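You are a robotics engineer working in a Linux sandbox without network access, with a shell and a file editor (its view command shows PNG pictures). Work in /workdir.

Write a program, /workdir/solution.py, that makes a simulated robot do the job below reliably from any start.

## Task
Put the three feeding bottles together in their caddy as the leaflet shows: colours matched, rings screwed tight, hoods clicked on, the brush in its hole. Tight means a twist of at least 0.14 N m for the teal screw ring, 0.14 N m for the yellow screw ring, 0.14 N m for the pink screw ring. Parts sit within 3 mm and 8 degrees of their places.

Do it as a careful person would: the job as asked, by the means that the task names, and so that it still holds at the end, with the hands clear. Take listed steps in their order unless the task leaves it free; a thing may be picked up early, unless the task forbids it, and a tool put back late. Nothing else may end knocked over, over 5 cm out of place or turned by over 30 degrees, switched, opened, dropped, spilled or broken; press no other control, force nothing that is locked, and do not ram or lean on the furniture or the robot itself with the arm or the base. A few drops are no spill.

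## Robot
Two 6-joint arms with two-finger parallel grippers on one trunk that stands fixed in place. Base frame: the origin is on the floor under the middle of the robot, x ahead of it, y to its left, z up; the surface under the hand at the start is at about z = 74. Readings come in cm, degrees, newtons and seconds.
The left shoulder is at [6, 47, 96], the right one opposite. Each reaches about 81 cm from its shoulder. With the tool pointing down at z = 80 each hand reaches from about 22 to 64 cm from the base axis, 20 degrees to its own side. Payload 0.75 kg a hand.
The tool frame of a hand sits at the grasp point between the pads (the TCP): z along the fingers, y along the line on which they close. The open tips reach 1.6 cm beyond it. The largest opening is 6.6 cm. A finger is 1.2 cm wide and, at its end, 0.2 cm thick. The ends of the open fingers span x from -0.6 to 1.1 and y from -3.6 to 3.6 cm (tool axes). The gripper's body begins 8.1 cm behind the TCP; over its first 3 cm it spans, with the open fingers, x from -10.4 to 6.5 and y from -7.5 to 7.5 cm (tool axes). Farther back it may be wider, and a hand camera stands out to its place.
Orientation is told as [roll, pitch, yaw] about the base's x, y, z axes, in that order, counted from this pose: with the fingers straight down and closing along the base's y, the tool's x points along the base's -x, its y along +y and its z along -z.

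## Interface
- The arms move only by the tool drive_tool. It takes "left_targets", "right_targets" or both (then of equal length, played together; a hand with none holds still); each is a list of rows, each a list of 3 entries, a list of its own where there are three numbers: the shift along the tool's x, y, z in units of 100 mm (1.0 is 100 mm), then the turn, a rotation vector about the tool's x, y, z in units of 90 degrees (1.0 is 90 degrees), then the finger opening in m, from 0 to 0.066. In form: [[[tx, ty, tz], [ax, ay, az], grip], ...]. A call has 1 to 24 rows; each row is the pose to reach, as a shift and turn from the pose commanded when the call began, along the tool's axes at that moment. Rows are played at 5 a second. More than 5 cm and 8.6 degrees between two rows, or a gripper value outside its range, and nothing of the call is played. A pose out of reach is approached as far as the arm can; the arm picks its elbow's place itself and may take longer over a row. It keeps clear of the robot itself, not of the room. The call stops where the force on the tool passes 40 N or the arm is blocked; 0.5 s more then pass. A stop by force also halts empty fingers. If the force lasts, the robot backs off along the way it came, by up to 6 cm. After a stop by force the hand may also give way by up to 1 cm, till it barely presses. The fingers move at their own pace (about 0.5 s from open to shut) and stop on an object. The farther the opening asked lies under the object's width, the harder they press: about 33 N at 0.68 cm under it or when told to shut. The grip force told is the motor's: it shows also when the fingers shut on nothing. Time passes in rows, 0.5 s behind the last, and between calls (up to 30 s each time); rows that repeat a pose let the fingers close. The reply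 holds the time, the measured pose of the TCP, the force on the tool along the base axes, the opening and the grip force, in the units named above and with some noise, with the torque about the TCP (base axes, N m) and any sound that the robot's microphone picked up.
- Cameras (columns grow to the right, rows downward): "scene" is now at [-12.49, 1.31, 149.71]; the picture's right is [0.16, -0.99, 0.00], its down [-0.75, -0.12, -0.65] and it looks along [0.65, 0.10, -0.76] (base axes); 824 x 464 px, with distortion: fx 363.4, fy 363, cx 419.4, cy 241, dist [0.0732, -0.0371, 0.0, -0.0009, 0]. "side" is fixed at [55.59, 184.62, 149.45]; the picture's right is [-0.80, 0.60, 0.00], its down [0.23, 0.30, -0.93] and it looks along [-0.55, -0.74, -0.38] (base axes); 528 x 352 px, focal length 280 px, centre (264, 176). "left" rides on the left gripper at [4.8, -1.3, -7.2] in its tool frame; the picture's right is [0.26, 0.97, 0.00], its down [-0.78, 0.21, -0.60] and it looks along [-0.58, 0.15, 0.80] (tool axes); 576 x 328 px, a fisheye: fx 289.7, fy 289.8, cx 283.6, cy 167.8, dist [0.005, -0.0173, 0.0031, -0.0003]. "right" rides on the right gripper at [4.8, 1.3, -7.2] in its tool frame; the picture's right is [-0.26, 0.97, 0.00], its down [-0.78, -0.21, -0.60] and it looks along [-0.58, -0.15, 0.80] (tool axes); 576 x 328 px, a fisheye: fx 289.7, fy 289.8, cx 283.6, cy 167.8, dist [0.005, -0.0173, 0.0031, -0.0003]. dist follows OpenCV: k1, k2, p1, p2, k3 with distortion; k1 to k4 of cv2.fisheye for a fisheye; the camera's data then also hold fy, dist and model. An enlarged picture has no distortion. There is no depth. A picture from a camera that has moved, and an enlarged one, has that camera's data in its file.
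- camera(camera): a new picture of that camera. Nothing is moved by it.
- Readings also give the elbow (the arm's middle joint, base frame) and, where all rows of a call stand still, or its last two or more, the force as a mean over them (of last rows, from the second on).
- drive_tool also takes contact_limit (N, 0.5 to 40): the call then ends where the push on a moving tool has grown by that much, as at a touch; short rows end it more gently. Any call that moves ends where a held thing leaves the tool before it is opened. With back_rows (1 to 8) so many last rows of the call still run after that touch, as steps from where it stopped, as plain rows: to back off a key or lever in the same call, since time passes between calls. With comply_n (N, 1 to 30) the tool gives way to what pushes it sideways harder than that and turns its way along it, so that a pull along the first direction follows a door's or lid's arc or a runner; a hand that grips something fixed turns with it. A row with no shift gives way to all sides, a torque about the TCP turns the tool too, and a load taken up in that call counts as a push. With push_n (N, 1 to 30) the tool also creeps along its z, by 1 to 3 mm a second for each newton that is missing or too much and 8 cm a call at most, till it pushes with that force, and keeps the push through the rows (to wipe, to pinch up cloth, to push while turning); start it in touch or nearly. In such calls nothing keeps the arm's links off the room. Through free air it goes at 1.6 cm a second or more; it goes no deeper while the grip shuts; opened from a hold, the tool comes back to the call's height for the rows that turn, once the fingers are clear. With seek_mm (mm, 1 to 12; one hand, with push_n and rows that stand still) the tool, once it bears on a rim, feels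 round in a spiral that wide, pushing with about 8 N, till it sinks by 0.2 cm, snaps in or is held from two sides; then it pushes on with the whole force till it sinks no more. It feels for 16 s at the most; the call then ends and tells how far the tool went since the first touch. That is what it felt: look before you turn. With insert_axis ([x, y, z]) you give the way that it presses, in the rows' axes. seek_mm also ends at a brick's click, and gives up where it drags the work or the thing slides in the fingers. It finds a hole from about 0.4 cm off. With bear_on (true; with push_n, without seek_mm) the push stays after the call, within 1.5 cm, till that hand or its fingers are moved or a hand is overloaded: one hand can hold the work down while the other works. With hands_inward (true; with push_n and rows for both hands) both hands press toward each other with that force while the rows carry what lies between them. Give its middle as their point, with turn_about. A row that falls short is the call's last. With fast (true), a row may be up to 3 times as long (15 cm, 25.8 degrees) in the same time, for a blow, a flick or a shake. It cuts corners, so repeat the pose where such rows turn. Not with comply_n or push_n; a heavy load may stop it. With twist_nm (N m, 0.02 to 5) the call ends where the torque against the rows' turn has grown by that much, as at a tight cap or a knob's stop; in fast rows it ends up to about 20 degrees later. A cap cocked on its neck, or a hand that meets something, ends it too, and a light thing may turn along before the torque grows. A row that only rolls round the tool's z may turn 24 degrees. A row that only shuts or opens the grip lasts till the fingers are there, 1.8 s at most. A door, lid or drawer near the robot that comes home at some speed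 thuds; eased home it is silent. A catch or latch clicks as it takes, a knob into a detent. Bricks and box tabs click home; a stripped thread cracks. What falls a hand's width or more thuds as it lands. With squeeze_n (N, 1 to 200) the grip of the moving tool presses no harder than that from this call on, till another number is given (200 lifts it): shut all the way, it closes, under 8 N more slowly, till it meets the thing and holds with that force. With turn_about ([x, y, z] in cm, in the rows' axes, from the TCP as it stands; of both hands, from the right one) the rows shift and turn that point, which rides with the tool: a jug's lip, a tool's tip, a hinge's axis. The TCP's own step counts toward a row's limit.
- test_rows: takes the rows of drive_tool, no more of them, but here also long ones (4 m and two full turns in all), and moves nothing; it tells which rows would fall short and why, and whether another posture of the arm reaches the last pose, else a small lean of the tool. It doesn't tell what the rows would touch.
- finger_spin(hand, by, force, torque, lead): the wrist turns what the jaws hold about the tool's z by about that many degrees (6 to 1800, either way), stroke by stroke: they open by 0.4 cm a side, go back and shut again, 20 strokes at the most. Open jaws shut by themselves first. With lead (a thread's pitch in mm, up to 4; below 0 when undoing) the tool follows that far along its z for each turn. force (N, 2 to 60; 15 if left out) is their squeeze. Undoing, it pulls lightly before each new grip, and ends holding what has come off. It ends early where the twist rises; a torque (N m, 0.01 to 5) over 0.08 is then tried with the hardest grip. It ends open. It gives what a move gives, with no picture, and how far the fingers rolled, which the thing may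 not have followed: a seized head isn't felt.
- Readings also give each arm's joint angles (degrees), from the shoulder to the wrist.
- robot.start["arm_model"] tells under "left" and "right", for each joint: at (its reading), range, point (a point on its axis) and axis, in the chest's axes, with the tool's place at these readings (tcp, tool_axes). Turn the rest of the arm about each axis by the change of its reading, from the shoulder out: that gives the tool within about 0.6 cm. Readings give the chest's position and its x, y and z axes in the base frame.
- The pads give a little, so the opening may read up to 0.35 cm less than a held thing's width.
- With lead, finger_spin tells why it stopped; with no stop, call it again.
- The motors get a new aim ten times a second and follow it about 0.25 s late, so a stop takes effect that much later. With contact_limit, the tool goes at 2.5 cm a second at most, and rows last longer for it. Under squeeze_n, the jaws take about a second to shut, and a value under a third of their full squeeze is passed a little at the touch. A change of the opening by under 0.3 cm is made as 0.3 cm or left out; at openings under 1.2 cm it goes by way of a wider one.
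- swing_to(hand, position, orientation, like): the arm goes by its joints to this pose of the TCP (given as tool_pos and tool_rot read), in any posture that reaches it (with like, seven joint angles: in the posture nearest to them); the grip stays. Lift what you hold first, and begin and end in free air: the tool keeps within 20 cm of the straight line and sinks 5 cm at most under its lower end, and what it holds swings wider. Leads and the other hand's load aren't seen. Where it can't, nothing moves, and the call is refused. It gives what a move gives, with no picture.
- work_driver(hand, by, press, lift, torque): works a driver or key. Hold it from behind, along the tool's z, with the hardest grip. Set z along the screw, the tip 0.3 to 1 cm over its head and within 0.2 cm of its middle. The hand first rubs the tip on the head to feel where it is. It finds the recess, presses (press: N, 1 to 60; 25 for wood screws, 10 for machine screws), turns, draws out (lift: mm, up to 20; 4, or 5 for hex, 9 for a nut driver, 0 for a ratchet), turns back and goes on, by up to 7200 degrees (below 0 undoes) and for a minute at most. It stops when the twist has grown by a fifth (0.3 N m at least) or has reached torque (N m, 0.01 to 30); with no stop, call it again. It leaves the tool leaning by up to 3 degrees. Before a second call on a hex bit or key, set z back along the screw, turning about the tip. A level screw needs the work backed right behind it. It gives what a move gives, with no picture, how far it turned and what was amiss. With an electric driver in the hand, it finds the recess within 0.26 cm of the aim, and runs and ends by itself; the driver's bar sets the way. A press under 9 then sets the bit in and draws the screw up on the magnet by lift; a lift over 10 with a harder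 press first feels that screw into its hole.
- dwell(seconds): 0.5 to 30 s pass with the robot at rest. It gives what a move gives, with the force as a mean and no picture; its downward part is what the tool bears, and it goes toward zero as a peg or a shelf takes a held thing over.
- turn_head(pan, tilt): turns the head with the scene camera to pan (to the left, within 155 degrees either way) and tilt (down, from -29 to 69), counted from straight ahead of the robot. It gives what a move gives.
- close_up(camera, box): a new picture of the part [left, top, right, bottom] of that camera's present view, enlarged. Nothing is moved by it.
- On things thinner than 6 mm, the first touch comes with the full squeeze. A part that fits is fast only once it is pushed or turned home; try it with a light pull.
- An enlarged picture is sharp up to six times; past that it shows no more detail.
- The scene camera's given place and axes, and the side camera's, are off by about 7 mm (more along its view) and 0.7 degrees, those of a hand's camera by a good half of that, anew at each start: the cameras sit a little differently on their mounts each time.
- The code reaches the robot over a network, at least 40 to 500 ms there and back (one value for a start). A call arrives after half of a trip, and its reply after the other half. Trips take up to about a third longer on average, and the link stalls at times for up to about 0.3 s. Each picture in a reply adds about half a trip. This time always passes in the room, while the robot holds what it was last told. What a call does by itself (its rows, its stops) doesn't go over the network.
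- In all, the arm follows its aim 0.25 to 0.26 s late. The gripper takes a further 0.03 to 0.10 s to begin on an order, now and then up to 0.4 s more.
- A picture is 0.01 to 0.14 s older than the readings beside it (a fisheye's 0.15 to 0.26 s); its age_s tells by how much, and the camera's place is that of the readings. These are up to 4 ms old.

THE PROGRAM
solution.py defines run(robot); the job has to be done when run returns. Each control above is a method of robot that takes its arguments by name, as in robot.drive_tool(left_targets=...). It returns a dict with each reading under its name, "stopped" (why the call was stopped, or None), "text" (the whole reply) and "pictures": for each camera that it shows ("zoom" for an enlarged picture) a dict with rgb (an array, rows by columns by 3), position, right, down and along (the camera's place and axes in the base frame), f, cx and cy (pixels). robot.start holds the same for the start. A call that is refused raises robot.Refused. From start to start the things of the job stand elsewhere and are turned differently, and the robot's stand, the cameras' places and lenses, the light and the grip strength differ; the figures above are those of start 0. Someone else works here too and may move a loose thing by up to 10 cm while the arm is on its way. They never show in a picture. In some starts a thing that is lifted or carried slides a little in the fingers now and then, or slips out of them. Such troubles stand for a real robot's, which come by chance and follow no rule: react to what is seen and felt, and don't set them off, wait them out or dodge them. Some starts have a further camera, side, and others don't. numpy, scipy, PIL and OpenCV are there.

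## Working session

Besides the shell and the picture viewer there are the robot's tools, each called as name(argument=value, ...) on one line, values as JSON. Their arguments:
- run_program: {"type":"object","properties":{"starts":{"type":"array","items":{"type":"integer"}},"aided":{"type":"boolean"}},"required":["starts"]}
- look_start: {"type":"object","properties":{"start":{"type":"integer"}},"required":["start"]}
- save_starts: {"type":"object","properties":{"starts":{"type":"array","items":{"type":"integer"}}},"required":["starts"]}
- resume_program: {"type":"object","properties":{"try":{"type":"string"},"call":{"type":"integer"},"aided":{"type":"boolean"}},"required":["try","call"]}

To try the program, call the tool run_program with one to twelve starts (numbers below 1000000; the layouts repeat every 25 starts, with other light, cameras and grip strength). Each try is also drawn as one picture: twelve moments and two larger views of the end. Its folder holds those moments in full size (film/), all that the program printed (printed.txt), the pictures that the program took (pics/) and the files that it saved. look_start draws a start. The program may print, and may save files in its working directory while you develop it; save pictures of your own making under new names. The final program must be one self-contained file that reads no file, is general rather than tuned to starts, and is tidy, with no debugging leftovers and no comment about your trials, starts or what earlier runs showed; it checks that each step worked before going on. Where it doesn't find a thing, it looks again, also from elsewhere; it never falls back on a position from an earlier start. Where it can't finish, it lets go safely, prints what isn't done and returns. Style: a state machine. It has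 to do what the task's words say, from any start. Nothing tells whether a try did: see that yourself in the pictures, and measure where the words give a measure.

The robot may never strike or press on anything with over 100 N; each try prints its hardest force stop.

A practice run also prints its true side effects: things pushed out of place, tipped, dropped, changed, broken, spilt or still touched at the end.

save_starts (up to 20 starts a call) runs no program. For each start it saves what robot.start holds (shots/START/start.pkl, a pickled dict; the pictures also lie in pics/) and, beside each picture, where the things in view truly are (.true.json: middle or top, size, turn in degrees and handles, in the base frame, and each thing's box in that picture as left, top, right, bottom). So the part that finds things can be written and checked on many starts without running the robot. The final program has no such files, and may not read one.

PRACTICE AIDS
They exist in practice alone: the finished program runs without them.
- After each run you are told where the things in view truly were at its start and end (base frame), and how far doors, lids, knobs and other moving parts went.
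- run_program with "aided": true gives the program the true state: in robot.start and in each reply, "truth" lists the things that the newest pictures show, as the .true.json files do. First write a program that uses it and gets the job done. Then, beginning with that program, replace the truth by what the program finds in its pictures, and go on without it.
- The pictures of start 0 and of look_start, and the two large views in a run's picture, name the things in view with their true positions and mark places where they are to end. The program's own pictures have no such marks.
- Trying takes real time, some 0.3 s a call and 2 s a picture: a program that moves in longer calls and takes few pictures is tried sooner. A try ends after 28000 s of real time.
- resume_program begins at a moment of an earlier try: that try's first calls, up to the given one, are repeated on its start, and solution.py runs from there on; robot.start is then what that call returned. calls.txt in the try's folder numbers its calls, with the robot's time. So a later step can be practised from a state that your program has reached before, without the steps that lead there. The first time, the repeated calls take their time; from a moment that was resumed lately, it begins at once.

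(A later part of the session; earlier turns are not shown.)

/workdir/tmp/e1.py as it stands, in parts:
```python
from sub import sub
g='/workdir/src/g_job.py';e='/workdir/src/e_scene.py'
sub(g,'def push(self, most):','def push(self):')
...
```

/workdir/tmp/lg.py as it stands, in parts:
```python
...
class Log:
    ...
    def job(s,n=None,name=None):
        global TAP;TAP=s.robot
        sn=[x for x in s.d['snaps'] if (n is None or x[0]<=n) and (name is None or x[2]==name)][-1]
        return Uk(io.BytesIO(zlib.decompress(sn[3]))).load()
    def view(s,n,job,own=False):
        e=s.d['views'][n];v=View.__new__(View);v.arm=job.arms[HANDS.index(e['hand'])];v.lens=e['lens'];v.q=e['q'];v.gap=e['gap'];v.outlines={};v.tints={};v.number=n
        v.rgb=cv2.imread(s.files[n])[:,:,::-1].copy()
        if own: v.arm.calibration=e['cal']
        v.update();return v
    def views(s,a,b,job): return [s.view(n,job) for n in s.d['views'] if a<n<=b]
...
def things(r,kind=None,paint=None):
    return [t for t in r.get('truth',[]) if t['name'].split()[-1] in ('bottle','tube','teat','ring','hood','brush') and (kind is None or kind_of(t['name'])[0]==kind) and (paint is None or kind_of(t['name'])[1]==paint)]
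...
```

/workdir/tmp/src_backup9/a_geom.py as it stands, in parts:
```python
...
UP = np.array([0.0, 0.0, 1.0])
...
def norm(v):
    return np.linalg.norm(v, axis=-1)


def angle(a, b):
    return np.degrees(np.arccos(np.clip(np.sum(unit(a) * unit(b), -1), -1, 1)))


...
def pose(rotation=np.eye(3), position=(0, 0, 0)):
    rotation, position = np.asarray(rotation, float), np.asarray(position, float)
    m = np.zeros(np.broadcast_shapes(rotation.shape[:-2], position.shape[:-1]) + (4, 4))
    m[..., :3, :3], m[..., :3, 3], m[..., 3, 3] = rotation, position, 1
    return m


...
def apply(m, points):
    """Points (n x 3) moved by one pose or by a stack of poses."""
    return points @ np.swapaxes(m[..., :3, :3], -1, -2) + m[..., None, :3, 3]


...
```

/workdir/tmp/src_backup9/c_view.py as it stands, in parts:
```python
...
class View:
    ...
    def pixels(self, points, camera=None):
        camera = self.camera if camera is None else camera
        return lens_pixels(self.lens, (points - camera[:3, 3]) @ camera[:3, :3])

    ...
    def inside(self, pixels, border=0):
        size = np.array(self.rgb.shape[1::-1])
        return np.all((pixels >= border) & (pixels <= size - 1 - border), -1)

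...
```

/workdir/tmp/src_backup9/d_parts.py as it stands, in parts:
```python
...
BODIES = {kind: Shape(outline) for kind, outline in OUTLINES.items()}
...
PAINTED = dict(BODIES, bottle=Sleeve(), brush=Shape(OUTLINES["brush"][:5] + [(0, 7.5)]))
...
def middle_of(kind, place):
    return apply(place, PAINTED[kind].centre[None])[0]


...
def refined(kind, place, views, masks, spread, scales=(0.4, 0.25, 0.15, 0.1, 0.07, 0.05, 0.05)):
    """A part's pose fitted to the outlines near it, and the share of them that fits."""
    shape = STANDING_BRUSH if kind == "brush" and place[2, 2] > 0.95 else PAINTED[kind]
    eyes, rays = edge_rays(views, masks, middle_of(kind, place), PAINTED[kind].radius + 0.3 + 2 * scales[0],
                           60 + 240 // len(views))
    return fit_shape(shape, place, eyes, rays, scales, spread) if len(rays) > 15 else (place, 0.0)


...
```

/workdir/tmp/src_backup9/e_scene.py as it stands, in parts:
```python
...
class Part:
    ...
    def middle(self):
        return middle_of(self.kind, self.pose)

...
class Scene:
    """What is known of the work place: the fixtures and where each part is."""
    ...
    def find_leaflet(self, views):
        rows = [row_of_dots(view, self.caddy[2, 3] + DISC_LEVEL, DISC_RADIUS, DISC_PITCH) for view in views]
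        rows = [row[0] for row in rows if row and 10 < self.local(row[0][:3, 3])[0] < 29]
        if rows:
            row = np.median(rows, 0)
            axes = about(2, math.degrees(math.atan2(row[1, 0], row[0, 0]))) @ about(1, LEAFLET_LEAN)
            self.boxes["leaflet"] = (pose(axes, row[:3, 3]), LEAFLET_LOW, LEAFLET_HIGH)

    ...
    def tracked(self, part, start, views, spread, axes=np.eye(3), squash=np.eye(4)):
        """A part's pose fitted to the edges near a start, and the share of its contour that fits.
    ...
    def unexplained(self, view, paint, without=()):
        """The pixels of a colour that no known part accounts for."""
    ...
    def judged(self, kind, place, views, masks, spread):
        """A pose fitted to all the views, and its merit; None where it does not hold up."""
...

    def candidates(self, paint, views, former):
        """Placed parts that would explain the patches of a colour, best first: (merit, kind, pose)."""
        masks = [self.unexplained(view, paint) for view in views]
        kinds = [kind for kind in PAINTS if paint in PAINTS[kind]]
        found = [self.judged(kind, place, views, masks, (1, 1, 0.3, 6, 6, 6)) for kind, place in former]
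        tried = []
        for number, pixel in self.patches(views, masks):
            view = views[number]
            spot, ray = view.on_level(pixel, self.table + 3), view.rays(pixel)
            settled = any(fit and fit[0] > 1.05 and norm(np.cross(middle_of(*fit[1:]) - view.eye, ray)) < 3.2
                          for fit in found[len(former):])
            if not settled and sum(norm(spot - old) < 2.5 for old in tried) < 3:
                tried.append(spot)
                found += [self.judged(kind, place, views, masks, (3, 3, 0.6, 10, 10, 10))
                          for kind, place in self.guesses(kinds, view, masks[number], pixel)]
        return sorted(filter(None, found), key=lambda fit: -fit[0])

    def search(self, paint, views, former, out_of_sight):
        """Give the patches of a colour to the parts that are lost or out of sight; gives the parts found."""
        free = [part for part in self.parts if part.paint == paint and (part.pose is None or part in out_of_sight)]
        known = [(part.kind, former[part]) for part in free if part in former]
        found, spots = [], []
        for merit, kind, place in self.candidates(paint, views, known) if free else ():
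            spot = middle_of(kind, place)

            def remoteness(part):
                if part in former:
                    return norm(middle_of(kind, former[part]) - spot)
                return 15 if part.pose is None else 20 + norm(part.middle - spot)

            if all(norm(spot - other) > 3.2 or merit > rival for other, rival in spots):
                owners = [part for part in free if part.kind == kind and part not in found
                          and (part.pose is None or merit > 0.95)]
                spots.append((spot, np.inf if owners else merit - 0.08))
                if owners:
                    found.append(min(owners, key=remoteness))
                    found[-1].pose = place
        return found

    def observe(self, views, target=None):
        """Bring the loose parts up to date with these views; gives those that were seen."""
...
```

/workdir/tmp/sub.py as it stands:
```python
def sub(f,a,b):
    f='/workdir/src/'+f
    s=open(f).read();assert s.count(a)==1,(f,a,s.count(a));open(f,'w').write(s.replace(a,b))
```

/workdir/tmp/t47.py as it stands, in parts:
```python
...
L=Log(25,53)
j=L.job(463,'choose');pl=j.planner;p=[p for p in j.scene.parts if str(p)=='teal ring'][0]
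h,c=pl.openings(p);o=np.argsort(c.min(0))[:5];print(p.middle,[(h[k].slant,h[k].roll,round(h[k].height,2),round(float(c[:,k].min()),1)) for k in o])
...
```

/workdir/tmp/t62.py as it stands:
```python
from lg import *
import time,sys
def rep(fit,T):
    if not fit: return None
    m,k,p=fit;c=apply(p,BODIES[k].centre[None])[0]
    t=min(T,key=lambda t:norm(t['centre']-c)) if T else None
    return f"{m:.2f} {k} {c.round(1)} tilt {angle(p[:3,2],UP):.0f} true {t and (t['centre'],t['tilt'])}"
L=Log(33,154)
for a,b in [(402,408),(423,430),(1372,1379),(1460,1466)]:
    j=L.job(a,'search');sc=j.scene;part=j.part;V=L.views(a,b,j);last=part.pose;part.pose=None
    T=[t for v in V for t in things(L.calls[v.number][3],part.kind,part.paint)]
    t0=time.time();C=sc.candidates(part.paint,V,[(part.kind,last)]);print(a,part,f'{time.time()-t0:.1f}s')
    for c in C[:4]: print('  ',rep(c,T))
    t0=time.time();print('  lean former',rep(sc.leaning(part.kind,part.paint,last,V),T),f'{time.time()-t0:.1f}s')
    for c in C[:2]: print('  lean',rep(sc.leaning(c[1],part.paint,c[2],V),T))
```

```bash
cd /workdir/tmp; export OMP_NUM_THREADS=1 OPENBLAS_NUM_THREADS=1; sed -i "s#g='/workdir/src/g_job.py';e='/workdir/src/e_scene.py'#g='g_job.py';e='e_scene.py'#" e1.py; python3 e1.py; python3 t62.py
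```

```text
402 tan teat 0.6s
   0.87 teat [46.3 -5.3 76.6] tilt 114 true ([46.5, -6.2, 77.6], 67)
   0.74 teat [45.2 -6.1 76.5] tilt 109 true ([46.5, -6.2, 77.6], 67)
  lean former None 0.3s
  lean 1.09 teat [46.3 -6.  77.6] tilt 67 true ([46.5, -6.2, 77.6], 67)
  lean 1.09 teat [46.3 -6.  77.6] tilt 67 true ([46.5, -6.2, 77.6], 67)
423 tan teat 0.5s
   0.85 teat [46.3 -5.4 76.7] tilt 114 true ([46.5, -6.2, 77.6], 67)
   0.82 teat [46.4 -5.2 76.5] tilt 114 true ([46.5, -6.2, 77.6], 67)
   0.77 teat [45.1 -6.3 76.6] tilt 105 true ([46.5, -6.2, 77.6], 67)
   0.68 teat [45.1 -5.1 77.9] tilt 9 true ([46.5, -6.2, 77.6], 67)
  lean former 1.13 teat [46.3 -6.  77.7] tilt 68 true ([46.5, -6.2, 77.6], 67) 0.4s
  lean 1.13 teat [46.3 -6.  77.7] tilt 68 true ([46.5, -6.2, 77.6], 67)
  lean 1.13 teat [46.3 -6.  77.7] tilt 68 true ([46.5, -6.2, 77.6], 67)
1372 teal hood 1.2s
   0.96 ring [60.6 -2.8 76.5] tilt 170 true ([54.9, 15.2, 89.5], 26)
   0.91 hood [59.9 -1.  77.8] tilt 90 true ([54.9, 15.2, 89.5], 26)
   0.84 bottle [59.1 -2.2 77.6] tilt 99 true ([54.9, 15.2, 89.5], 26)
   0.82 bottle [61.2  3.2 78.2] tilt 83 true ([54.9, 15.2, 89.5], 26)
  lean former 1.00 hood [54.4 15.5 89.4] tilt 16 true ([54.9, 15.2, 89.5], 26) 0.5s
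  lean 0.92 ring [60.2 -1.3 77.5] tilt 168 true ([54.9, 15.2, 89.5], 26)
  lean None
1460 teal hood 1.0s
   0.95 hood [59.5 42.1 76.6] tilt 94 true ([54.9, 15.2, 89.5], 26)
   0.88 ring [60.4 44.9 75.5] tilt 10 true ([54.9, 15.2, 89.5], 26)
   0.84 bottle [60.8 42.  77.2] tilt 84 true ([54.9, 15.2, 89.5], 26)
   0.83 bottle [59.4 45.7 79.3] tilt 10 true ([54.9, 15.2, 89.5], 26)
  lean former None 0.1s
  lean 0.97 hood [59.5 41.3 76.8] tilt 24 true ([54.9, 15.2, 89.5], 26)
  lean None
```

```bash
cd /workdir/tmp; export OMP_NUM_THREADS=1 OPENBLAS_NUM_THREADS=1; cat > t63.py <<'E'
from lg import *
import time,sys
def rep(p,k='hood'):
    c=apply(p,BODIES[k].centre[None])[0]
    return f"{c.round(1)} tilt {angle(p[:3,2],UP):.0f} axis {p[:3,2]}"
L=Log(33,154)
j=L.job(1372,'search');sc=j.scene;part=j.part;last=part.pose;part.pose=None
print('ring',[p.middle for p in sc.parts if str(p)=='teal ring'],'true ring 53.3 15.5 86.7; hood 54.9 15.2 89.5 t26')
for ns in [(1366,1369),(1376,1379),(1382,1386),(1469,1473)]:
    V=[L.view(n,j) for n in ns];t0=time.time()
    place=last
    for it in range(3):
        fit=sc.leaning('hood','teal',place,V)
        if not fit: print(ns,None);break
        place=fit[2];print(ns,it,f'{fit[0]:.2f}',rep(place))
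        p,s=sc.tracked(part,place,V,(0.5,0.5,0.5,10,10,10));print('      tracked',f'{s:.2f}',rep(p),f'{time.time()-t0:.1f}s')
    t0=time.time()
    fits=[sc.tracked(part,pose(axes,middle_of('hood',last)+axes[:,2]*[1,1,0]*3-axes@PAINTED['hood'].centre),V,(1,1,1,15,15,15)) for axes in LEANS[:6]]
    p,s=max(fits,key=lambda f:f[1]);print('   direct tracked',f'{s:.2f}',rep(p),f'{time.time()-t0:.1f}s',np.round([f[1] for f in fits],2))
E
python3 t63.py
```

```text
ring [array([53.18, 15.76, 86.71])] true ring 53.3 15.5 86.7; hood 54.9 15.2 89.5 t26
(1366, 1369) 0 0.98 [54.6 15.4 89.5] tilt 26 axis [ 0.43 -0.08  0.9 ]
      tracked 0.49 [54.7 15.4 89.5] tilt 26 axis [ 0.43 -0.09  0.9 ] 1.5s
(1366, 1369) 1 0.97 [54.6 15.4 89.5] tilt 24 axis [ 0.4  -0.07  0.91]
      tracked 0.49 [54.7 15.4 89.5] tilt 26 axis [ 0.43 -0.09  0.9 ] 2.9s
(1366, 1369) 2 0.97 [54.5 15.5 89.6] tilt 10 axis [ 0.04 -0.18  0.98]
      tracked 0.23 [54.7 15.5 89.5] tilt 15 axis [ 0.07 -0.24  0.97] 4.2s
   direct tracked 0.49 [54.7 15.4 89.5] tilt 26 axis [ 0.43 -0.09  0.9 ] 2.5s [0.49 0.09 0.07 0.12 0.12 0.2 ]
(1376, 1379) 0 1.00 [54.4 15.5 89.4] tilt 16 axis [0.27 0.04 0.96]
      tracked 0.45 [54.6 15.4 89.5] tilt 25 axis [ 0.41 -0.1   0.91] 1.1s
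(1376, 1379) 1 0.99 [54.5 15.5 89.5] tilt 21 axis [ 0.35 -0.04  0.94]
      tracked 0.46 [54.6 15.4 89.5] tilt 25 axis [ 0.41 -0.1   0.91] 2.0s
(1376, 1379) 2 0.97 [54.5 15.5 89.5] tilt 20 axis [ 0.34 -0.02  0.94]
      tracked 0.47 [54.6 15.4 89.5] tilt 25 axis [ 0.41 -0.09  0.91] 2.9s
   direct tracked 0.46 [54.6 15.4 89.5] tilt 25 axis [ 0.41 -0.1   0.91] 2.3s [0.46 0.18 0.07 0.08 0.07 0.45]
(1382, 1386) 0 1.01 [54.2 15.4 89.3] tilt 17 axis [ 0.27 -0.12  0.96]
      tracked 0.45 [54.7 15.5 89.4] tilt 25 axis [ 0.41 -0.09  0.91] 1.0s
(1382, 1386) 1 0.93 [53.9 15.  88.9] tilt 109 axis [ 0.54 -0.77 -0.33]
      tracked 0.21 [53.9 14.8 88.9] tilt 108 axis [ 0.53 -0.79 -0.32] 2.0s
(1382, 1386) 2 0.86 [53.6 14.9 88.5] tilt 108 axis [ 0.57 -0.76 -0.3 ]
      tracked 0.20 [53.9 14.8 88.9] tilt 109 axis [ 0.52 -0.79 -0.32] 2.8s
   direct tracked 0.45 [54.7 15.4 89.4] tilt 25 axis [ 0.41 -0.09  0.91] 2.2s [0.44 0.07 0.08 0.11 0.11 0.45]
(1469, 1473) 0 0.86 [53.9 15.6 88.8] tilt 171 axis [-0.12  0.09 -0.99]
      tracked 0.20 [54.1 15.5 89.1] tilt 169 axis [-0.19  0.07 -0.98] 1.1s
(1469, 1473) 1 0.84 [53.8 15.5 89.4] tilt 2 axis [ 0.03 -0.02  1.  ]
      tracked 0.25 [54.5 15.4 89.4] tilt 19 axis [ 0.32 -0.07  0.95] 2.0s
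(1469, 1473) 2 0.84 [54.  15.  89.1] tilt 112 axis [ 0.52 -0.77 -0.38]
      tracked 0.17 [53.8 14.8 88.9] tilt 112 axis [ 0.5  -0.78 -0.38] 2.9s
   direct tracked 0.37 [54.6 15.4 89.4] tilt 26 axis [ 0.43 -0.07  0.9 ] 2.3s [0.37 0.08 0.06 0.1  0.07 0.25]
```

```bash
cd /workdir/tmp; export OMP_NUM_THREADS=1 OPENBLAS_NUM_THREADS=1; cat > e1.py <<'E'
from sub import sub
e='e_scene.py'
s=open('/workdir/src/e_scene.py').read()
a=s.index('    def leaning(');b=s.index('    def candidates(')
sub(e,s[a:b],'''    def leaning(self, kind, paint, place, views):
        """Like judged, for a part near this pose that may lean on something in any attitude.

        Its edges have to bear the pose out, which adds to the merit."""
        trial = Part(kind, paint)
        trial.pose = place
        close = sorted([view for view in views if view.inside(view.pixels(trial.middle[None]))[0]],
                       key=lambda view: norm(trial.middle - view.eye))[:3]
        if len(close) < 2:
            return None
        masks = [self.unexplained(view, paint, [trial]) for view in close]
        fits = sorted([refined(kind, pose(axes, trial.middle - axes @ PAINTED[kind].centre), close, masks,
                               (2, 2, 2, 25, 25, 25), (0.9, 0.6, 0.4, 0.25, 0.15, 0.1)) for axes in LEANS],
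                      key=lambda fit: -fit[1])
        fits = [self.tracked(trial, fit[0], close, (0.5, 0.5, 0.5, 10, 10, 10)) for fit in fits[:8] if fit[1] > 0.2]
        trial.pose, share = max(fits, key=lambda fit: fit[1], default=(place, 0))
        masks = [self.unexplained(view, paint, [trial]) for view in views]
        fit = share > 0.33 and self.judged(kind, trial.pose, views, masks, (0.02, 0.02, 0.02, 0.2, 0.2, 0.2))
        return (fit[0] + 0.1, *fit[1:]) if fit else None

''')
sub(e,'''        return sorted(filter(None, found), key=lambda fit: -fit[0])
''','''        found = sorted(filter(None, found), key=lambda fit: -fit[0])
        sure = [middle_of(kind, place) for merit, kind, place in found if merit > 1]
        for kind, place in former + [fit[1:] for fit in found if fit[1] in wanted][:len(wanted)]:
            if all(norm(middle_of(kind, place) - spot) > 3.2 for spot in sure):
                found.append(self.leaning(kind, paint, place, views))
        return sorted(filter(None, found), key=lambda fit: -fit[0])
''')
sub(e,'def candidates(self, paint, views, former):','def candidates(self, paint, views, former, wanted):')
sub(e,'''best first: (merit, kind, pose)."""
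''','''best first: (merit, kind, pose).

        Where a former pose, or the best for a wanted kind, fits only poorly, the part may lean on something."""
''')
sub(e,'''        found, spots = [], []
        for merit, kind, place in self.candidates(paint, views, known) if free else ():''','''        found, spots, wanted = [], [], [part.kind for part in free if part.pose is None]
        for merit, kind, place in self.candidates(paint, views, known, wanted) if free else ():''')
E
python3 e1.py; cat > t64.py <<'E'
from lg import *
import time,sys
def rep(p,T):
    if p.pose is None: return 'LOST'
    c=apply(p.pose,BODIES[p.kind].centre[None])[0]
    t=min(T,key=lambda t:norm(t['centre']-c)) if T else None
    return f"{c.round(1)} t{angle(p.pose[:3,2],UP):.0f}"+(f" err {norm(t['centre']-c):.1f}/{angle(p.pose[:3,2],UP)-t['tilt']:.0f}" if t else '')
lean=Scene.leaning
for d in sys.argv[1:]:
    run,st=re.match(r'.*/(\d+)_start(\d+)',d).groups()
    try: L=Log(run,st)
    except Exception as e: continue
    S=L.d['snaps']
    for i,s in enumerate(S[:-1]):
        if s[2]!='search': continue
        out=[]
        for mode in (0,1):
            Scene.leaning=lean if mode else lambda *a:None
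            j=L.job(s[0],'search');V=L.views(s[0],S[i+1][0],j)
            if len(V)!=2: break
            t0=time.time();before={p:p.pose for p in j.scene.parts};j.scene.observe(V,j.part)
            ch=[p for p in j.scene.parts if p is j.part or p.pose is not before[p]]
            out.append(('; '.join(f"{p} "+rep(p,[t for v in V for t in things(L.calls[v.number][3],p.kind,p.paint)]) for p in ch),time.time()-t0))
        if out: print(run,st,s[0],out[0][0],f'({out[0][1]:.1f}s {out[1][1]:.1f}s)','' if out[0][0]==out[1][0] else '\n    NEW '+out[1][0],flush=True)
E
python3 t64.py ../runs/033_start* > o1.txt 2>&1 & python3 t64.py ../runs/030_start* ../runs/032* > o2.txt 2>&1; wait; cat o1.txt o2.txt
```

```text
033 143 152 purple vent [62.6  5.1 76.3] t78 err 0.6/0 (2.1s 2.2s) 
033 144 287 purple vent [34.8 34.6 76.3] t75 err 0.5/-1 (1.1s 1.1s) 
033 144 439 tan teat [39.6  3.  77.1] t1 err 0.4/1 (1.0s 0.9s) 
033 144 499 tan teat [30.8 42.6 76.7] t14 err 0.6/-16 (1.4s 1.4s) 
033 144 512 tan teat [30.2 42.4 76.5] t30 err 0.3/-0 (1.4s 1.2s) 
033 145 690 yellow ring [ 44.1 -24.7  76.4] t3 err 0.2/3 (1.0s 3.7s) 
033 146 207 yellow bottle [57.9 49.  76.7] t91 err 0.3/1 (1.5s 1.7s) 
033 147 933 teal hood [ 33.9 -33.2  77.2] t1 err 0.4/1 (1.1s 1.1s) 
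033 148 801 pink ring [ 51.6 -10.7  76.5] t5 err 0.6/5 (0.9s 0.9s) 
033 151 406 tan teat [38.2  0.7 77.1] t0 err 0.4/0 (1.2s 0.9s) 
033 152 518 tan teat [ 41.4 -15.4  77.1] t1 err 0.1/1 (1.3s 3.5s) 
033 154 402 tan teat [46.3 -5.3 76.6] t114 err 1.4/47 (1.8s 6.0s) 
    NEW tan teat [46.3 -6.  77.6] t66 err 0.3/-1
033 154 423 tan teat [46.3 -5.4 76.7] t114 err 1.2/47 (1.8s 6.0s) 
    NEW tan teat [46.3 -6.  77.6] t67 err 0.3/-0
033 154 460 tan teat [46.3 -5.1 76.5] t118 err 1.3/48 (1.4s 6.6s) 
    NEW tan teat [46.3 -5.8 77.5] t70 err 0.3/-0
033 154 481 tan teat [46.3 -5.1 76.6] t118 err 1.3/48 (2.3s 8.7s) 
    NEW tan teat [46.3 -5.7 77.5] t69 err 0.3/-1
033 154 503 tan teat [46.4 -5.1 76.5] t116 err 1.4/46 (2.0s 8.5s) 
    NEW tan teat [46.3 -5.8 77.5] t69 err 0.3/-1
033 154 539 tan teat [46.6 -6.4 76.3] t114 err 0.4/2 (2.1s 5.0s) 
033 154 564 tan teat [46.6 -6.4 76.3] t114 err 0.4/2 (1.8s 1.8s) 
033 154 598 tan teat [45.6 -4.3 76.2] t112 err 0.4/1; orange brush [37.7 -7.7 80.9] t7 err 0.4/0 (2.4s 12.2s) 
    NEW tan teat [45.6 -4.3 76.2] t112 err 0.4/1; orange brush [37.7 -7.6 80.5] t9 err 0.6/2
033 154 633 tan teat [45.2 -4.6 76.2] t110 err 0.3/-1 (0.9s 0.8s) 
033 154 669 tan teat [45.6 -5.2 76.2] t110 err 0.3/-1 (0.5s 0.6s) 
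033 154 705 tan teat [45.7 -5.1 76.2] t110 err 0.3/-2 (0.8s 0.7s) 
033 154 1372 teal hood [59.9 -1.  77.8] t90 err 20.6/64 (1.5s 8.6s) 
    NEW teal hood [54.6 15.4 89.5] t25 err 0.4/-1
033 154 1460 teal hood [59.5 42.1 76.6] t94 err 30.2/68 (1.2s 1.3s) 
033 154 1478 teal hood LOST (0.6s 0.6s) 
030 122 731 yellow ring [ 42.8 -46.3  75.4] t1 err 0.6/1 (0.9s 1.0s) 
030 122 1040 teal hood [ 33.9 -33.2  77.2] t1 err 0.4/1 (0.9s 0.9s) 
030 122 1060 teal hood [ 33.9 -33.2  77.1] t0 err 0.4/0 (0.9s 0.9s) 
030 123 470 tan teat [36.4 23.8 76.5] t11 err 1.0/-18 (0.8s 0.9s) 
030 124 283 purple vent [70.6 27.1 75.4] t76 err 0.3/-0 (1.3s 4.6s) 
030 124 703 yellow ring [ 43.2 -13.5  76.4] t3 err 0.3/3 (1.6s 1.5s) 
030 124 731 yellow ring [ 43.2 -13.5  76.4] t3 err 0.4/3 (1.6s 1.5s) 
030 124 1061 teal hood [ 48.5 -21.3  77.3] t1 err 0.4/1 (1.0s 1.1s) 
030 135 167 purple vent [64.8  3.7 75.8] t84 err 0.7/-1 (3.3s 3.3s) 
030 135 377 purple vent [64.8  3.7 75.9] t84 err 0.7/-1 (2.8s 2.7s) 
030 140 152 teal ring [63.4 -5.  76.6] t2 err 0.8/2 (2.9s 3.1s) 
030 140 308 purple vent [41.4 42.7 75.4] t75 err 0.4/-1 (0.8s 3.4s) 
```

```bash
cd /workdir/tmp; export OMP_NUM_THREADS=1 OPENBLAS_NUM_THREADS=1; cat > t65.py <<'E'
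from lg import *
import time,sys
def rep(p,T):
    if p.pose is None: return 'LOST'
    c=apply(p.pose,BODIES[p.kind].centre[None])[0]
    t=min(T,key=lambda t:norm(t['centre']-c)) if T else None
    return f"{c.round(1)} t{angle(p.pose[:3,2],UP):.0f}"+(f" err {norm(t['centre']-c):.1f}/{angle(p.pose[:3,2],UP)-t['tilt']:.0f}" if t else '')
lean=Scene.leaning
for d in sys.argv[1:]:
    run,st=re.match(r'.*/(\d+)_start(\d+)',d).groups()
    try: L=Log(run,st)
    except Exception as e: continue
    S=L.d['snaps']
    for i,s in enumerate(S[:-1]):
        if s[2]!='survey': continue
        cnt=[0]
        def counted(*a): cnt[0]+=1;return lean(*a)
        out=[]
        for mode in (1,0):
            Scene.leaning=counted if mode else lambda *a:None
            j=L.job(s[0],'survey');V=L.views(s[0],S[i+1][0],j);j.scene.boxes.pop('unseen',None);j.scene.find_leaflet(V)
            t0=time.time();j.scene.observe(V)
            out.append(([f"{p} "+rep(p,[t for v in V for t in things(L.calls[v.number][3],p.kind,p.paint)]) for p in j.scene.parts],time.time()-t0))
            if not cnt[0]: break
        print(run,st,s[0],'leanings',cnt[0],[round(o[1]) for o in out],[(a,'OLD',b) for a,b in zip(out[0][0],out[-1][0]) if a not in out[-1][0]],flush=True)
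E
timeout 570 python3 t65.py ../runs/033_start* > o1.txt 2>&1 & timeout 570 python3 t65.py ../runs/030_start* > o2.txt 2>&1; wait; cat o1.txt o2.txt
```

```text
033 142 99 leanings 1 [38, 32] [('tan teat [30.7 36.5 76.7] t26 err 0.4/-0', 'OLD', 'tan teat [31.5 36.4 76.6] t5 err 1.3/-21')]
033 143 94 leanings 0 [34] []
033 144 101 leanings 2 [50, 38] [('purple vent [35.5 34.5 76.3] t76 err 0.5/1', 'OLD', 'purple vent [35.6 34.5 76.4] t77 err 0.5/2')]
033 145 95 leanings 0 [36] []
033 146 93 leanings 1 [37, 34] [('tan teat [30.6  8.4 76.5] t31 err 0.3/2', 'OLD', 'tan teat [42.6 20.8 77. ] t0 err 0.3/0')]
033 147 96 leanings 0 [34] []
033 148 100 leanings 4 [57, 35] [('purple vent [63.7 36.3 76.5] t75 err 0.5/-1', 'OLD', 'purple vent [63.8 36.3 76.4] t75 err 0.5/-1'), ('tan teat [43.6 41.6 77.1] t2 err 0.3/2', 'OLD', 'tan teat [35.6 24.  76.7] t21 err 0.4/-5')]
033 149 96 leanings 0 [27] []
033 150 94 leanings 1 [43, 40] []
030 121 93 leanings 1 [40, 35] [('tan teat [30.6  8.6 76.8] t26 err 0.4/-3', 'OLD', 'tan teat [31.5  8.4 76.4] t6 err 1.1/-23')]
030 122 96 leanings 2 [39, 30] [('purple vent [38.6 15.9 76.3] t77 err 0.4/1', 'OLD', 'purple vent [38.6 15.9 76.2] t75 err 0.3/-1')]
030 123 93 leanings 3 [47, 33] [('tan teat [43.6 41.7 77. ] t0 err 0.4/0', 'OLD', 'tan teat [43.6 41.7 77.1] t0 err 0.4/0')]
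030 124 93 leanings 0 [32] []
030 129 95 leanings 0 [41] []
030 130 96 leanings 0 [35] []
030 131 98 leanings 1 [39, 34] [('purple vent [36.3 18.8 76.3] t76 err 0.7/-0', 'OLD', 'purple vent [63.5 11.  76.4] t75 err 0.8/-1')]
030 133 95 leanings 2 [37, 35] [('purple vent [44.   0.4 76.3] t74 err 0.1/-2', 'OLD', 'purple vent [30.4 12.1 75.8] t65 err 0.1/0')]
030 134 96 leanings 0 [34] []
030 135 97 leanings 0 [36] []
030 135 391 leanings 0 [1] []
030 135 442 leanings 0 [1] []
```

```bash
cd /workdir; cat src/x_cap.py; cat src/x_dev.py | sed -n 1,82p; echo 'CAP = 3600' > /tmp/c; sed -i 's/^CAP *=.*/CAP = 3600/' src/x_cap.py; python3 build.py x_cap.py 033_start154 1372 search; ls -d runs/033_start154*
```

```text
CAP = 620


import pickle, time, traceback, base64, zlib, copy
np.set_printoptions(linewidth=200, suppress=True, precision=2)
CAP = globals().get("CAP", 3000)
class Tap:
    def __init__(s, robot, first=0): s._r, s.n, s.start, s.t, s.log, s.truth = robot, first, robot.start, 0, [], {}
    def __getattr__(s, name):
        f = getattr(s._r, name)
        if name == 'Refused': return f
        def call(**kw):
            s.n += 1
            if s.t > CAP: raise KeyboardInterrupt('time cap')
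            r = f(**kw)
            s.t = r.get('time', s.t)
            s.log.append((s.n, name, {k: (v if not k.endswith('targets') else len(v)) for k, v in kw.items()}, {k: v for k, v in r.items() if k not in ('pictures',)}))
            return r
        return call
DEV = dict(views={}, snaps=[], notes=[])
_vi = View.__init__
def _view_init(self, arm, picture):
    _vi(self, arm, picture); self.number = arm.robot.n
    DEV['views'][self.number] = dict(hand=arm.name, q=self.q, gap=self.gap, lens=self.lens, cal=arm.calibration.copy(), white=arm.white.copy())
View.__init__ = _view_init
def note(*a):
    DEV['notes'].append(f"[{TAP.n} {TAP.t:.0f}s] " + ' '.join(str(x) for x in a))
class Pk(pickle.Pickler):
    def persistent_id(s, o):
        if isinstance(o, Tap): return ('robot',)
        if isinstance(o, Shape):
            for k, v in globals().items():
                if v is o: return ('global', k)
        if isinstance(o, Hold):
            for k, v in HOLDS.items():
                if o in v: return ('hold', k, v.index(o))
        if isinstance(o, type) and o.__name__ in ('Sighting', 'Job', 'Arm', 'Scene', 'Planner', 'Part', 'View', 'Hold') : return ('global', o.__name__)
        if isinstance(o, np.ndarray) and o.size > 50000: return ('none',)
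class Uk(pickle.Unpickler):
    def persistent_load(s, p):
        return {'robot': lambda: TAP, 'global': lambda: globals()[p[1]], 'hold': lambda: HOLDS[p[1]][p[2]], 'none': lambda: None}[p[0]]()
View.__getstate__ = lambda s: {k: v for k, v in s.__dict__.items() if k in ('arm', 'lens', 'q', 'gap', 'number', 'tool', 'camera', 'eye')}
Arm.__getstate__ = lambda s: {k: (v if k != 'reply' else None) for k, v in s.__dict__.items()}
import io
def snap(job, name):
    b = io.BytesIO(); Pk(b).dump(job); DEV['snaps'].append((TAP.n, TAP.t, name, zlib.compress(b.getvalue())))
def unsnap(b): return Uk(io.BytesIO(zlib.decompress(b))).load()
def dev_save():
    st = dict(TAP.start); st['pictures'] = {h: dict(st['pictures'][h], rgb=np.zeros((328, 576, 0))) for h in HANDS}
    pickle.dump(dict(DEV, start=st, log=TAP.log), open('log.pkl', 'wb'))
    open('notes.txt', 'w').write('\n'.join(DEV['notes']) + '\n')
def _watch(name):
    f = getattr(Job, name)
    def g(self):
        snap(self, name); note('STATE', name, getattr(self, 'part', '') or '')
        try: return f(self)
        except (Setback, TAP.Refused) as e: note('SETBACK', e); raise
    g.__name__ = name
    setattr(Job, name, g)
import inspect
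for _n, _f in list(vars(Job).items()):
    if inspect.isfunction(_f) and _f.__code__.co_argcount == 1 and _n not in ('run',) and _f.__code__.co_firstlineno >= Job.begin.__code__.co_firstlineno * 0 and _n in STATES: _watch(_n)
def run(robot):
    global TAP
    TAP = Tap(robot, RESUME[0] if RESUME else 0); t0 = time.process_time()
    if RESUME:
        TAP.start = dict(robot.start); TAP.start.update(RESUME[3])
        job = unsnap(RESUME[2]); job.begin = getattr(job, RESUME[1])
        for a in job.arms: a.reply = robot.start
        for p in job.scene.parts:
            pass
        job.views = []
    else: job = Job(TAP)
    try: job.run()
    except BaseException: print(traceback.format_exc()[-1500:])
    finally:
        job.__dict__.pop('begin', None); snap(job, 'end'); dev_save(); print(f'calls {TAP.n} time {TAP.t:.0f} cpu {time.process_time() - t0:.0f} views {len(DEV["views"])} rss {__import__("resource").getrusage(0).ru_maxrss // 1024}')
_send = Arm.send
def _logged(self, aims, **o):
    r = _send(self, aims, **o)
    DEV.setdefault('aims', []).append((TAP.n, self.name, np.array(aims[-1]), self.q.copy(), r))
    return r
Arm.send = _logged
resume (1372, 2751.0, 'search')
runs/033_start154
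```

resume_program(try="033_start154", call=1372, aided=true)

```text
start 154: the program ran to its end; ended at 3263 s after 286 calls; force stops 0; side effects: none; picture: runs/034_start154/film.png
truly, at the start (base frame, cm): teal feeding bottle middle [45.6, 38.0, 80.4], turned 2.0 degrees; vent tube middle [36.7, 42.8, 77.7], turned 151.0 degrees; bottle teat middle [30.1, -0.7, 76.6], turned 108.0 degrees; yellow feeding bottle middle [74.5, 30.0, 76.6], turned -95.0 degrees; vent tube middle [45.6, 31.1, 76.3], turned -84.0 degrees; bottle teat middle [42.9, 13.3, 77.0], turned 162.0 degrees; pink feeding bottle middle [32.2, 29.9, 80.4], turned -14.0 degrees; vent tube middle [62.8, 13.6, 76.3], turned 151.0 degrees; bottle teat middle [32.6, -21.1, 77.0], turned 9.0 degrees; teat brush middle [38.5, -8.0, 80.9], turned -90.0 degrees; teal screw ring middle [66.4, -29.3, 75.9], turned 172.0 degrees; teal teat hood middle [39.0, -34.3, 76.1], turned 39.0 degrees; yellow screw ring middle [34.0, -14.4, 76.3], turned -90.0 degrees; yellow teat hood middle [48.9, -31.2, 77.1], turned 101.0 degrees; pink screw ring middle [40.3, -2.1, 76.3], turned -76.0 degrees; pink teat hood middle [65.3, -21.2, 76.9], turned 170.0 degrees
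truly, at the end (base frame, cm): teal feeding bottle middle [53.3, 15.0, 81.1], turned 123.0 degrees; vent tube middle [52.9, -1.9, 84.0], turned 100.0 degrees; bottle teat middle [53.3, 15.1, 88.8], turned -41.0 degrees; yellow feeding bottle middle [53.2, 6.5, 81.1], turned -169.0 degrees; vent tube middle [53.3, 15.1, 84.0], turned 78.0 degrees; bottle teat middle [53.2, 6.6, 88.8], turned -4.0 degrees; pink feeding bottle middle [52.9, -2.0, 81.1], turned 10.0 degrees; vent tube middle [53.2, 6.6, 84.0], turned -36.0 degrees; bottle teat middle [52.9, -1.9, 88.8], turned -55.0 degrees; teat brush middle [53.0, -8.5, 81.6], turned -86.0 degrees; teal screw ring middle [53.3, 15.0, 86.7], turned 164.0 degrees; teal teat hood middle [53.3, 15.0, 89.4], turned 135.0 degrees; yellow screw ring middle [53.2, 6.5, 86.7], turned 101.0 degrees; yellow teat hood middle [53.2, 6.5, 89.4], turned 10.0 degrees; pink screw ring middle [52.9, -2.0, 86.7], turned 147.0 degrees; pink teat hood middle [52.9, -2.0, 89.4], turned -164.0 degrees
Setback: the orange brush does not go into its place
The three bottles and the brush are in the caddy.
calls 1658 time 3263 cpu 60 views 54 rss 169
```

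```bash
cd /workdir; grep -v -e 'line up' -e 'push ' runs/034_start154/notes.txt | cut -c1-170 | head -150
```

```text
[1372 0s] STATE search teal hood
[1379 2765s] search teal hood True [54.59 15.39 89.48] lost []
[1379 2765s] STATE choose teal hood
[1379 2765s] STATE review teal hood
[1386 2789s] caddy [array([-0.14,  0.15,  0.16]), array([-0.04, -0.01,  0.03])]
[1386 2789s] in place? teal ring [ 0.04 -0.01  0.04] across 0.06 tilt 1.3 share 0.67 cover 0.93 sight 1.19
[1386 2789s] in place? yellow ring [ 0.04 -0.18  0.  ] across 0.16 tilt 2.4 share 0.50 cover 0.92 sight 1.51
[1386 2789s] in place? pink ring [ 0.15 -0.05  0.01] across 0.15 tilt 0.6 share 0.58 cover 0.96 sight 1.51
[1386 2789s] STATE choose teal hood
[1386 2789s] move teal hood left 35 0 5.1 hole 0 [53.07 15.82 87.45]
[1386 2789s] STATE inspect teal hood
[1390 2803s] other way up 0.34 against 0.44
[1390 2803s] follow teal hood [53.68 15.83 87.54] [ 0.45 -0.12  0.89] moved [ 0.04  0.18 -0.06] share 0.44 cover 0.87 sight 1.00
[1393 2808s] follow teal hood [53.7  15.65 87.55] [ 0.46 -0.08  0.89] moved [ 0.04 -0.1   0.01] share 0.46 cover 0.89 sight 1.00
[1393 2808s] STATE take teal hood
[1396 2811s] follow teal hood [53.73 15.66 87.55] [ 0.45 -0.09  0.89] moved [0.01 0.01 0.  ] share 0.49 cover 0.89 sight 1.00
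[1401 2817s] gripped 5.0 of 5.1 [ 0.21 -0.21  0.02]
[1404 2820s] in hand [1.32 0.02 2.01] [-0.54 -0.03 -0.84] moved [-0.16  0.02 -0.04] 2.7 share 0.65 gap 5.0
[1404 2820s] STATE carry teal hood
[1407 2827s] caddy? 70 [ 0.1  -0.1   0.05]
[1410 2832s] in hand [1.32 0.03 2.01] [-0.55 -0.03 -0.84] moved [0.   0.01 0.  ] 0.2 share 0.57 gap 5.0
[1410 2832s] STATE insert teal hood
[1414 2843s] peck -0.3 miss 0 lag 0.23 [ 0.18 -0.14  0.23] [-1.7, 1.9, 7.1]
[1421 2851s] STATE release teal hood
[1425 2856s] in place? teal hood [ 0.03 -0.09 -0.11] across 0.08 tilt 1.2 share 0.51 cover 0.87 sight 1.00
[1425 2856s] STATE choose teal hood
[1425 2856s] move yellow hood right 45 0 5.1 hole 1 [53.28  7.23 87.45]
[1425 2856s] STATE inspect yellow hood
[1430 2871s] other way up 0.56 against 0.82
[1430 2871s] follow yellow hood [ 48.7  -30.98  74.93] [-0.04  0.02  1.  ] moved [-0.06 -0.04  0.04] share 0.82 cover 0.95 sight 1.00
[1433 2876s] follow yellow hood [ 48.66 -30.99  74.9 ] [-0.03  0.03  1.  ] moved [-0.01 -0.   -0.03] share 0.68 cover 0.81 sight 1.00
[1433 2876s] STATE take yellow hood
[1436 2879s] follow yellow hood [ 48.65 -30.98  74.9 ] [-0.02  0.03  1.  ] moved [0.   0.01 0.01] share 0.60 cover 0.82 sight 1.00
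[1442 2886s] gripped 5.0 of 5.1 [ 0.2   0.14 -0.16]
[1445 2889s] in hand [1.12 0.05 1.81] [-0.69  0.   -0.72] moved [-0.16  0.05  0.01] 0.9 share 0.67 gap 5.0
[1445 2889s] STATE carry yellow hood
[1449 2901s] caddy? 117 [-0.09 -0.   -0.  ]
[1452 2906s] in hand [1.12 0.04 1.78] [-0.69  0.01 -0.73] moved [-0.   -0.01 -0.02] 0.5 share 0.66 gap 5.0
[1452 2906s] STATE insert yellow hood
[1456 2917s] peck -0.3 miss 0 lag 0.01 [0.16 0.14 0.01] [-1.2, -0.7, 5.5]
[1461 2923s] STATE release yellow hood
[1465 2928s] in place? yellow hood [ 0.14  0.19 -0.18] across 0.06 tilt 1.2 share 0.49 cover 0.87 sight 1.00
[1465 2928s] STATE choose yellow hood
[1465 2928s] move pink hood right 35 0 5.1 hole 2 [53.33 -1.27 87.45]
[1465 2928s] STATE inspect pink hood
[1469 2936s] other way up 0.40 against 0.65
[1469 2936s] follow pink hood [ 64.48 -20.84  74.98] [ 0.36 -0.02  0.93] moved [0.15 0.08 0.13] share 0.65 cover 0.95 sight 1.00
[1472 2942s] follow pink hood [ 64.43 -20.91  75.01] [ 0.38 -0.01  0.93] moved [-0.04 -0.04  0.02] share 0.73 cover 0.96 sight 1.00
[1472 2942s] STATE take pink hood
[1475 2945s] follow pink hood [ 64.46 -20.91  75.  ] [ 0.36 -0.    0.93] moved [-0.  0. -0.] share 0.76 cover 0.98 sight 1.00
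[1478 2949s] gripped 4.98 of 5.1 [ 0.06  0.04 -0.09]
[1481 2952s] in hand [1.18 0.06 2.04] [-0.56  0.   -0.83] moved [-0.1   0.06  0.08] 1.0 share 0.78 gap 4.98
[1481 2952s] STATE carry pink hood
[1484 2957s] caddy? 106 [ 0.05  0.02 -0.01]
[1487 2962s] in hand [1.18 0.07 2.06] [-0.56  0.   -0.83] moved [-0.    0.    0.02] 0.3 share 0.63 gap 4.98
[1487 2962s] STATE insert pink hood
[1491 2973s] peck -0.3 miss 0 lag 0.02 [-0.04  0.16  0.02] [4.4, 4.1, 6.9]
[1497 2980s] STATE release pink hood
[1501 2985s] in place? pink hood [-0.01  0.17 -0.15] across 0.15 tilt 2.2 share 0.47 cover 0.89 sight 1.00
[1501 2985s] STATE choose pink hood
[1501 2985s] STATE review pink hood
[1508 2999s] caddy [array([ 0.01, -0.02,  0.01]), array([-0.02,  0.06,  0.06])]
[1508 2999s] in place? teal hood [ 0.13 -0.12 -0.18] across 0.25 tilt 2.7 share 0.39 cover 0.86 sight 1.98
[1508 2999s] in place? yellow hood [ 0.07  0.08 -0.18] across 0.18 tilt 1.7 share 0.31 cover 0.83 sight 1.99
[1508 2999s] in place? pink hood [-0.04  0.1  -0.14] across 0.18 tilt 1.7 share 0.40 cover 0.93 sight 1.99
[1508 2999s] STATE choose pink hood
[1508 2999s] move orange brush right 35 0 1.2 hole 2 [53.49 -7.83 75.7 ]
[1508 2999s] STATE inspect orange brush
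[1513 3013s] follow orange brush [37.97 -7.78 75.04] [-0. -0.  1.] moved [ 0.   -0.13  0.07] share 0.24 cover 0.64 sight 0.86
[1516 3018s] follow orange brush [37.93 -7.73 75.06] [-0.   -0.01  1.  ] moved [-0.04  0.03  0.02] share 0.33 cover 0.84 sight 0.91
[1516 3018s] STATE take orange brush
[1519 3021s] follow orange brush [38.02 -7.75 75.08] [-0.   -0.01  1.  ] moved [ 0.08 -0.03  0.02] share 0.40 cover 0.85 sight 0.93
[1525 3028s] gripped 1.05 of 1.2 [-0.03  0.02 -0.49]
[1528 3031s] in hand [3.22 0.04 4.47] [-0.57 -0.   -0.82] moved [0.23 0.04 0.08] 0.1 share 0.66 gap 1.05
[1528 3031s] STATE carry orange brush
[1532 3044s] caddy? 96 [-0.   -0.04  0.04]
[1535 3047s] in hand [3.44 0.08 4.44] [-0.57 -0.   -0.82] moved [ 0.21  0.04 -0.03] 0.1 share 0.69 gap 1.05
[1535 3047s] STATE insert orange brush
[1537 3053s] peck 1.5 miss 0 lag 0.66 [0.08 0.11 2.16] [-1.6, -1.0, 8.0]
[1540 3056s] in hand [3.49 0.04 4.45] [-0.57 -0.   -0.82] moved [ 0.05 -0.04  0.01] 0.1 share 0.68 gap 1.05
[1544 3066s] peck 1.5 miss 0 lag 0.63 [0.09 0.04 2.13] [-3.3, -3.7, 9.8]
[1547 3069s] in hand [3.51 0.06 4.45] [-0.57 -0.   -0.82] moved [ 0.02  0.02 -0.  ] 0.1 share 0.64 gap 1.05
[1551 3079s] peck 1.5 miss 0 lag 0.61 [-0.08 -0.06  2.11] [-3.0, -2.2, 7.8]
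[1554 3082s] in hand [3.53 0.06 4.48] [-0.57 -0.   -0.82] moved [ 0.01 -0.    0.03] 0.1 share 0.66 gap 1.05
[1558 3093s] peck 1.5 miss 0 lag 0.03 [ 0.23 -0.    1.53] [2.0, 1.5, 2.2]
[1559 3095s] peck -0.2 miss 0 lag 0.83 [0.38 0.19 0.83] [-7.3, -6.1, 13.2]
[1562 3098s] in hand [3.5  0.04 4.21] [-0.75 -0.   -0.66] moved [-0.03 -0.02 -0.26] 13.9 share 0.61 gap 1.05
[1566 3109s] peck 1.5 miss 0 lag 0.87 [0.1  0.1  2.37] [-6.7, -5.4, 12.7]
[1569 3112s] in hand [3.76 0.07 4.22] [-0.75 -0.01 -0.66] moved [0.26 0.04 0.01] 0.2 share 0.80 gap 1.05
[1571 3116s] peck 1.5 miss 0 lag 0.69 [0.05 0.1  2.19] [-2.9, -3.0, 6.3]
[1574 3119s] in hand [3.75 0.08 4.19] [-0.76 -0.01 -0.66] moved [-0.01  0.   -0.03] 0.1 share 0.72 gap 1.05
[1576 3123s] peck 1.5 miss 0 lag 0.71 [0.13 0.06 2.21] [-6.3, -6.4, 10.3]
[1579 3126s] in hand [3.76 0.08 4.21] [-0.76 -0.01 -0.66] moved [0.01 0.   0.01] 0.0 share 0.81 gap 1.05
[1583 3134s] peck 1.5 miss 0 lag 0.71 [0.35 0.18 2.21] [-5.8, -4.0, 9.3]
[1586 3137s] in hand [3.76 0.08 4.19] [-0.76 -0.01 -0.66] moved [-0.    0.   -0.02] 0.1 share 0.78 gap 1.05
[1590 3145s] peck 1.5 miss 0 lag 0.71 [0.09 0.25 2.21] [-8.1, -5.4, 11.0]
[1593 3148s] in hand [3.75 0.08 4.17] [-0.76 -0.01 -0.65] moved [-0.01 -0.   -0.02] 0.0 share 0.74 gap 1.05
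[1596 3154s] peck 1.5 miss 0 lag 0.72 [ 0.23 -0.06  2.22] [-1.9, -1.2, 8.1]
[1599 3157s] in hand [3.77 0.08 4.14] [-0.76 -0.01 -0.65] moved [ 0.01  0.   -0.03] 0.2 share 0.80 gap 1.05
[1599 3157s] SETBACK the orange brush does not go into its place
[1599 3157s] STATE recover orange brush
[1600 3159s] STATE set_aside orange brush
[1603 3169s] STATE set_down orange brush
[1608 3176s] other way up 0.10 against 0.76
[1608 3176s] follow orange brush [ 34.17 -30.04  75.7 ] [0.53 0.85 0.04] moved [ 0.69 -0.19  0.1 ] share 0.76 cover 0.96 sight 1.00
[1608 3176s] STATE choose orange brush
[1608 3176s] move orange brush right 60 0 1.2 hole 2 [53.49 -7.87 75.7 ]
[1608 3176s] STATE inspect orange brush
[1611 3182s] other way up 0.69 against 0.88
[1611 3182s] follow orange brush [ 34.19 -30.27  75.86] [0.53 0.85 0.01] moved [ 0.01 -0.21  0.04] share 0.88 cover 0.93 sight 1.00
[1614 3186s] follow orange brush [ 34.18 -30.11  75.53] [0.53 0.85 0.02] moved [ 0.    0.15 -0.28] share 0.86 cover 0.96 sight 1.00
[1614 3186s] STATE take orange brush
[1617 3189s] follow orange brush [ 34.17 -30.12  75.52] [0.53 0.85 0.03] moved [-0.   -0.01  0.  ] share 0.83 cover 0.95 sight 1.00
[1623 3196s] gripped 1.05 of 1.2 [0.1  0.14 0.12]
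[1626 3199s] in hand [5.32 0.04 4.14] [-0.87  0.   -0.49] moved [0.13 0.04 0.05] 0.1 share 0.87 gap 1.05
[1626 3199s] STATE carry orange brush
[1630 3208s] caddy? 132 [-0.78 -0.32 -0.04]
[1633 3212s] in hand [4.89 0.07 4.14] [-0.87 -0.   -0.49] moved [-0.43  0.03 -0.  ] 0.1 share 0.80 gap 1.05
[1633 3212s] STATE insert orange brush
[1637 3220s] peck 1.5 miss 0 lag 0.90 [0.09 0.15 2.4 ] [-15.8, -8.7, 10.3]
[1640 3223s] in hand [4.98 0.15 4.16] [-0.87 -0.   -0.49] moved [0.09 0.07 0.02] 0.1 share 0.83 gap 1.05
[1644 3231s] peck 1.5 miss 0 lag 0.28 [0.05 0.04 1.78] [-1.3, -1.7, 3.1]
[1645 3233s] peck -0.2 miss 0 lag 0.17 [0.04 0.01 0.17] [-12.4, -7.2, 7.4]
[1645 3233s] STATE release orange brush
[1649 3239s] in place? orange brush [-0.12  0.55 -0.1 ] across 0.10 tilt 2.6 share 0.82 cover 0.97 sight 0.76
[1649 3239s] STATE choose orange brush
[1649 3239s] STATE review orange brush
[1657 3257s] caddy [array([-0.04, -0.1 ,  0.12]), array([-0.11, -0.03,  0.2 ])]
[1657 3257s] in place? teal hood [ 0.07 -0.02 -0.14] across 0.13 tilt 0.9 share 0.37 cover 0.88 sight 1.96
[1657 3257s] in place? yellow hood [ 0.07 -0.04 -0.16] across 0.14 tilt 1.3 share 0.36 cover 0.82 sight 2.00
[1657 3257s] in place? pink hood [-0.1  -0.03 -0.14] across 0.18 tilt 0.6 share 0.43 cover 0.93 sight 1.99
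[1657 3257s] in place? orange brush [ 0.07  0.04 -0.12] across 0.13 tilt 1.3 share 0.53 cover 0.94 sight 1.54
[1657 3257s] STATE choose orange brush
[1657 3257s] STATE finish orange brush
```

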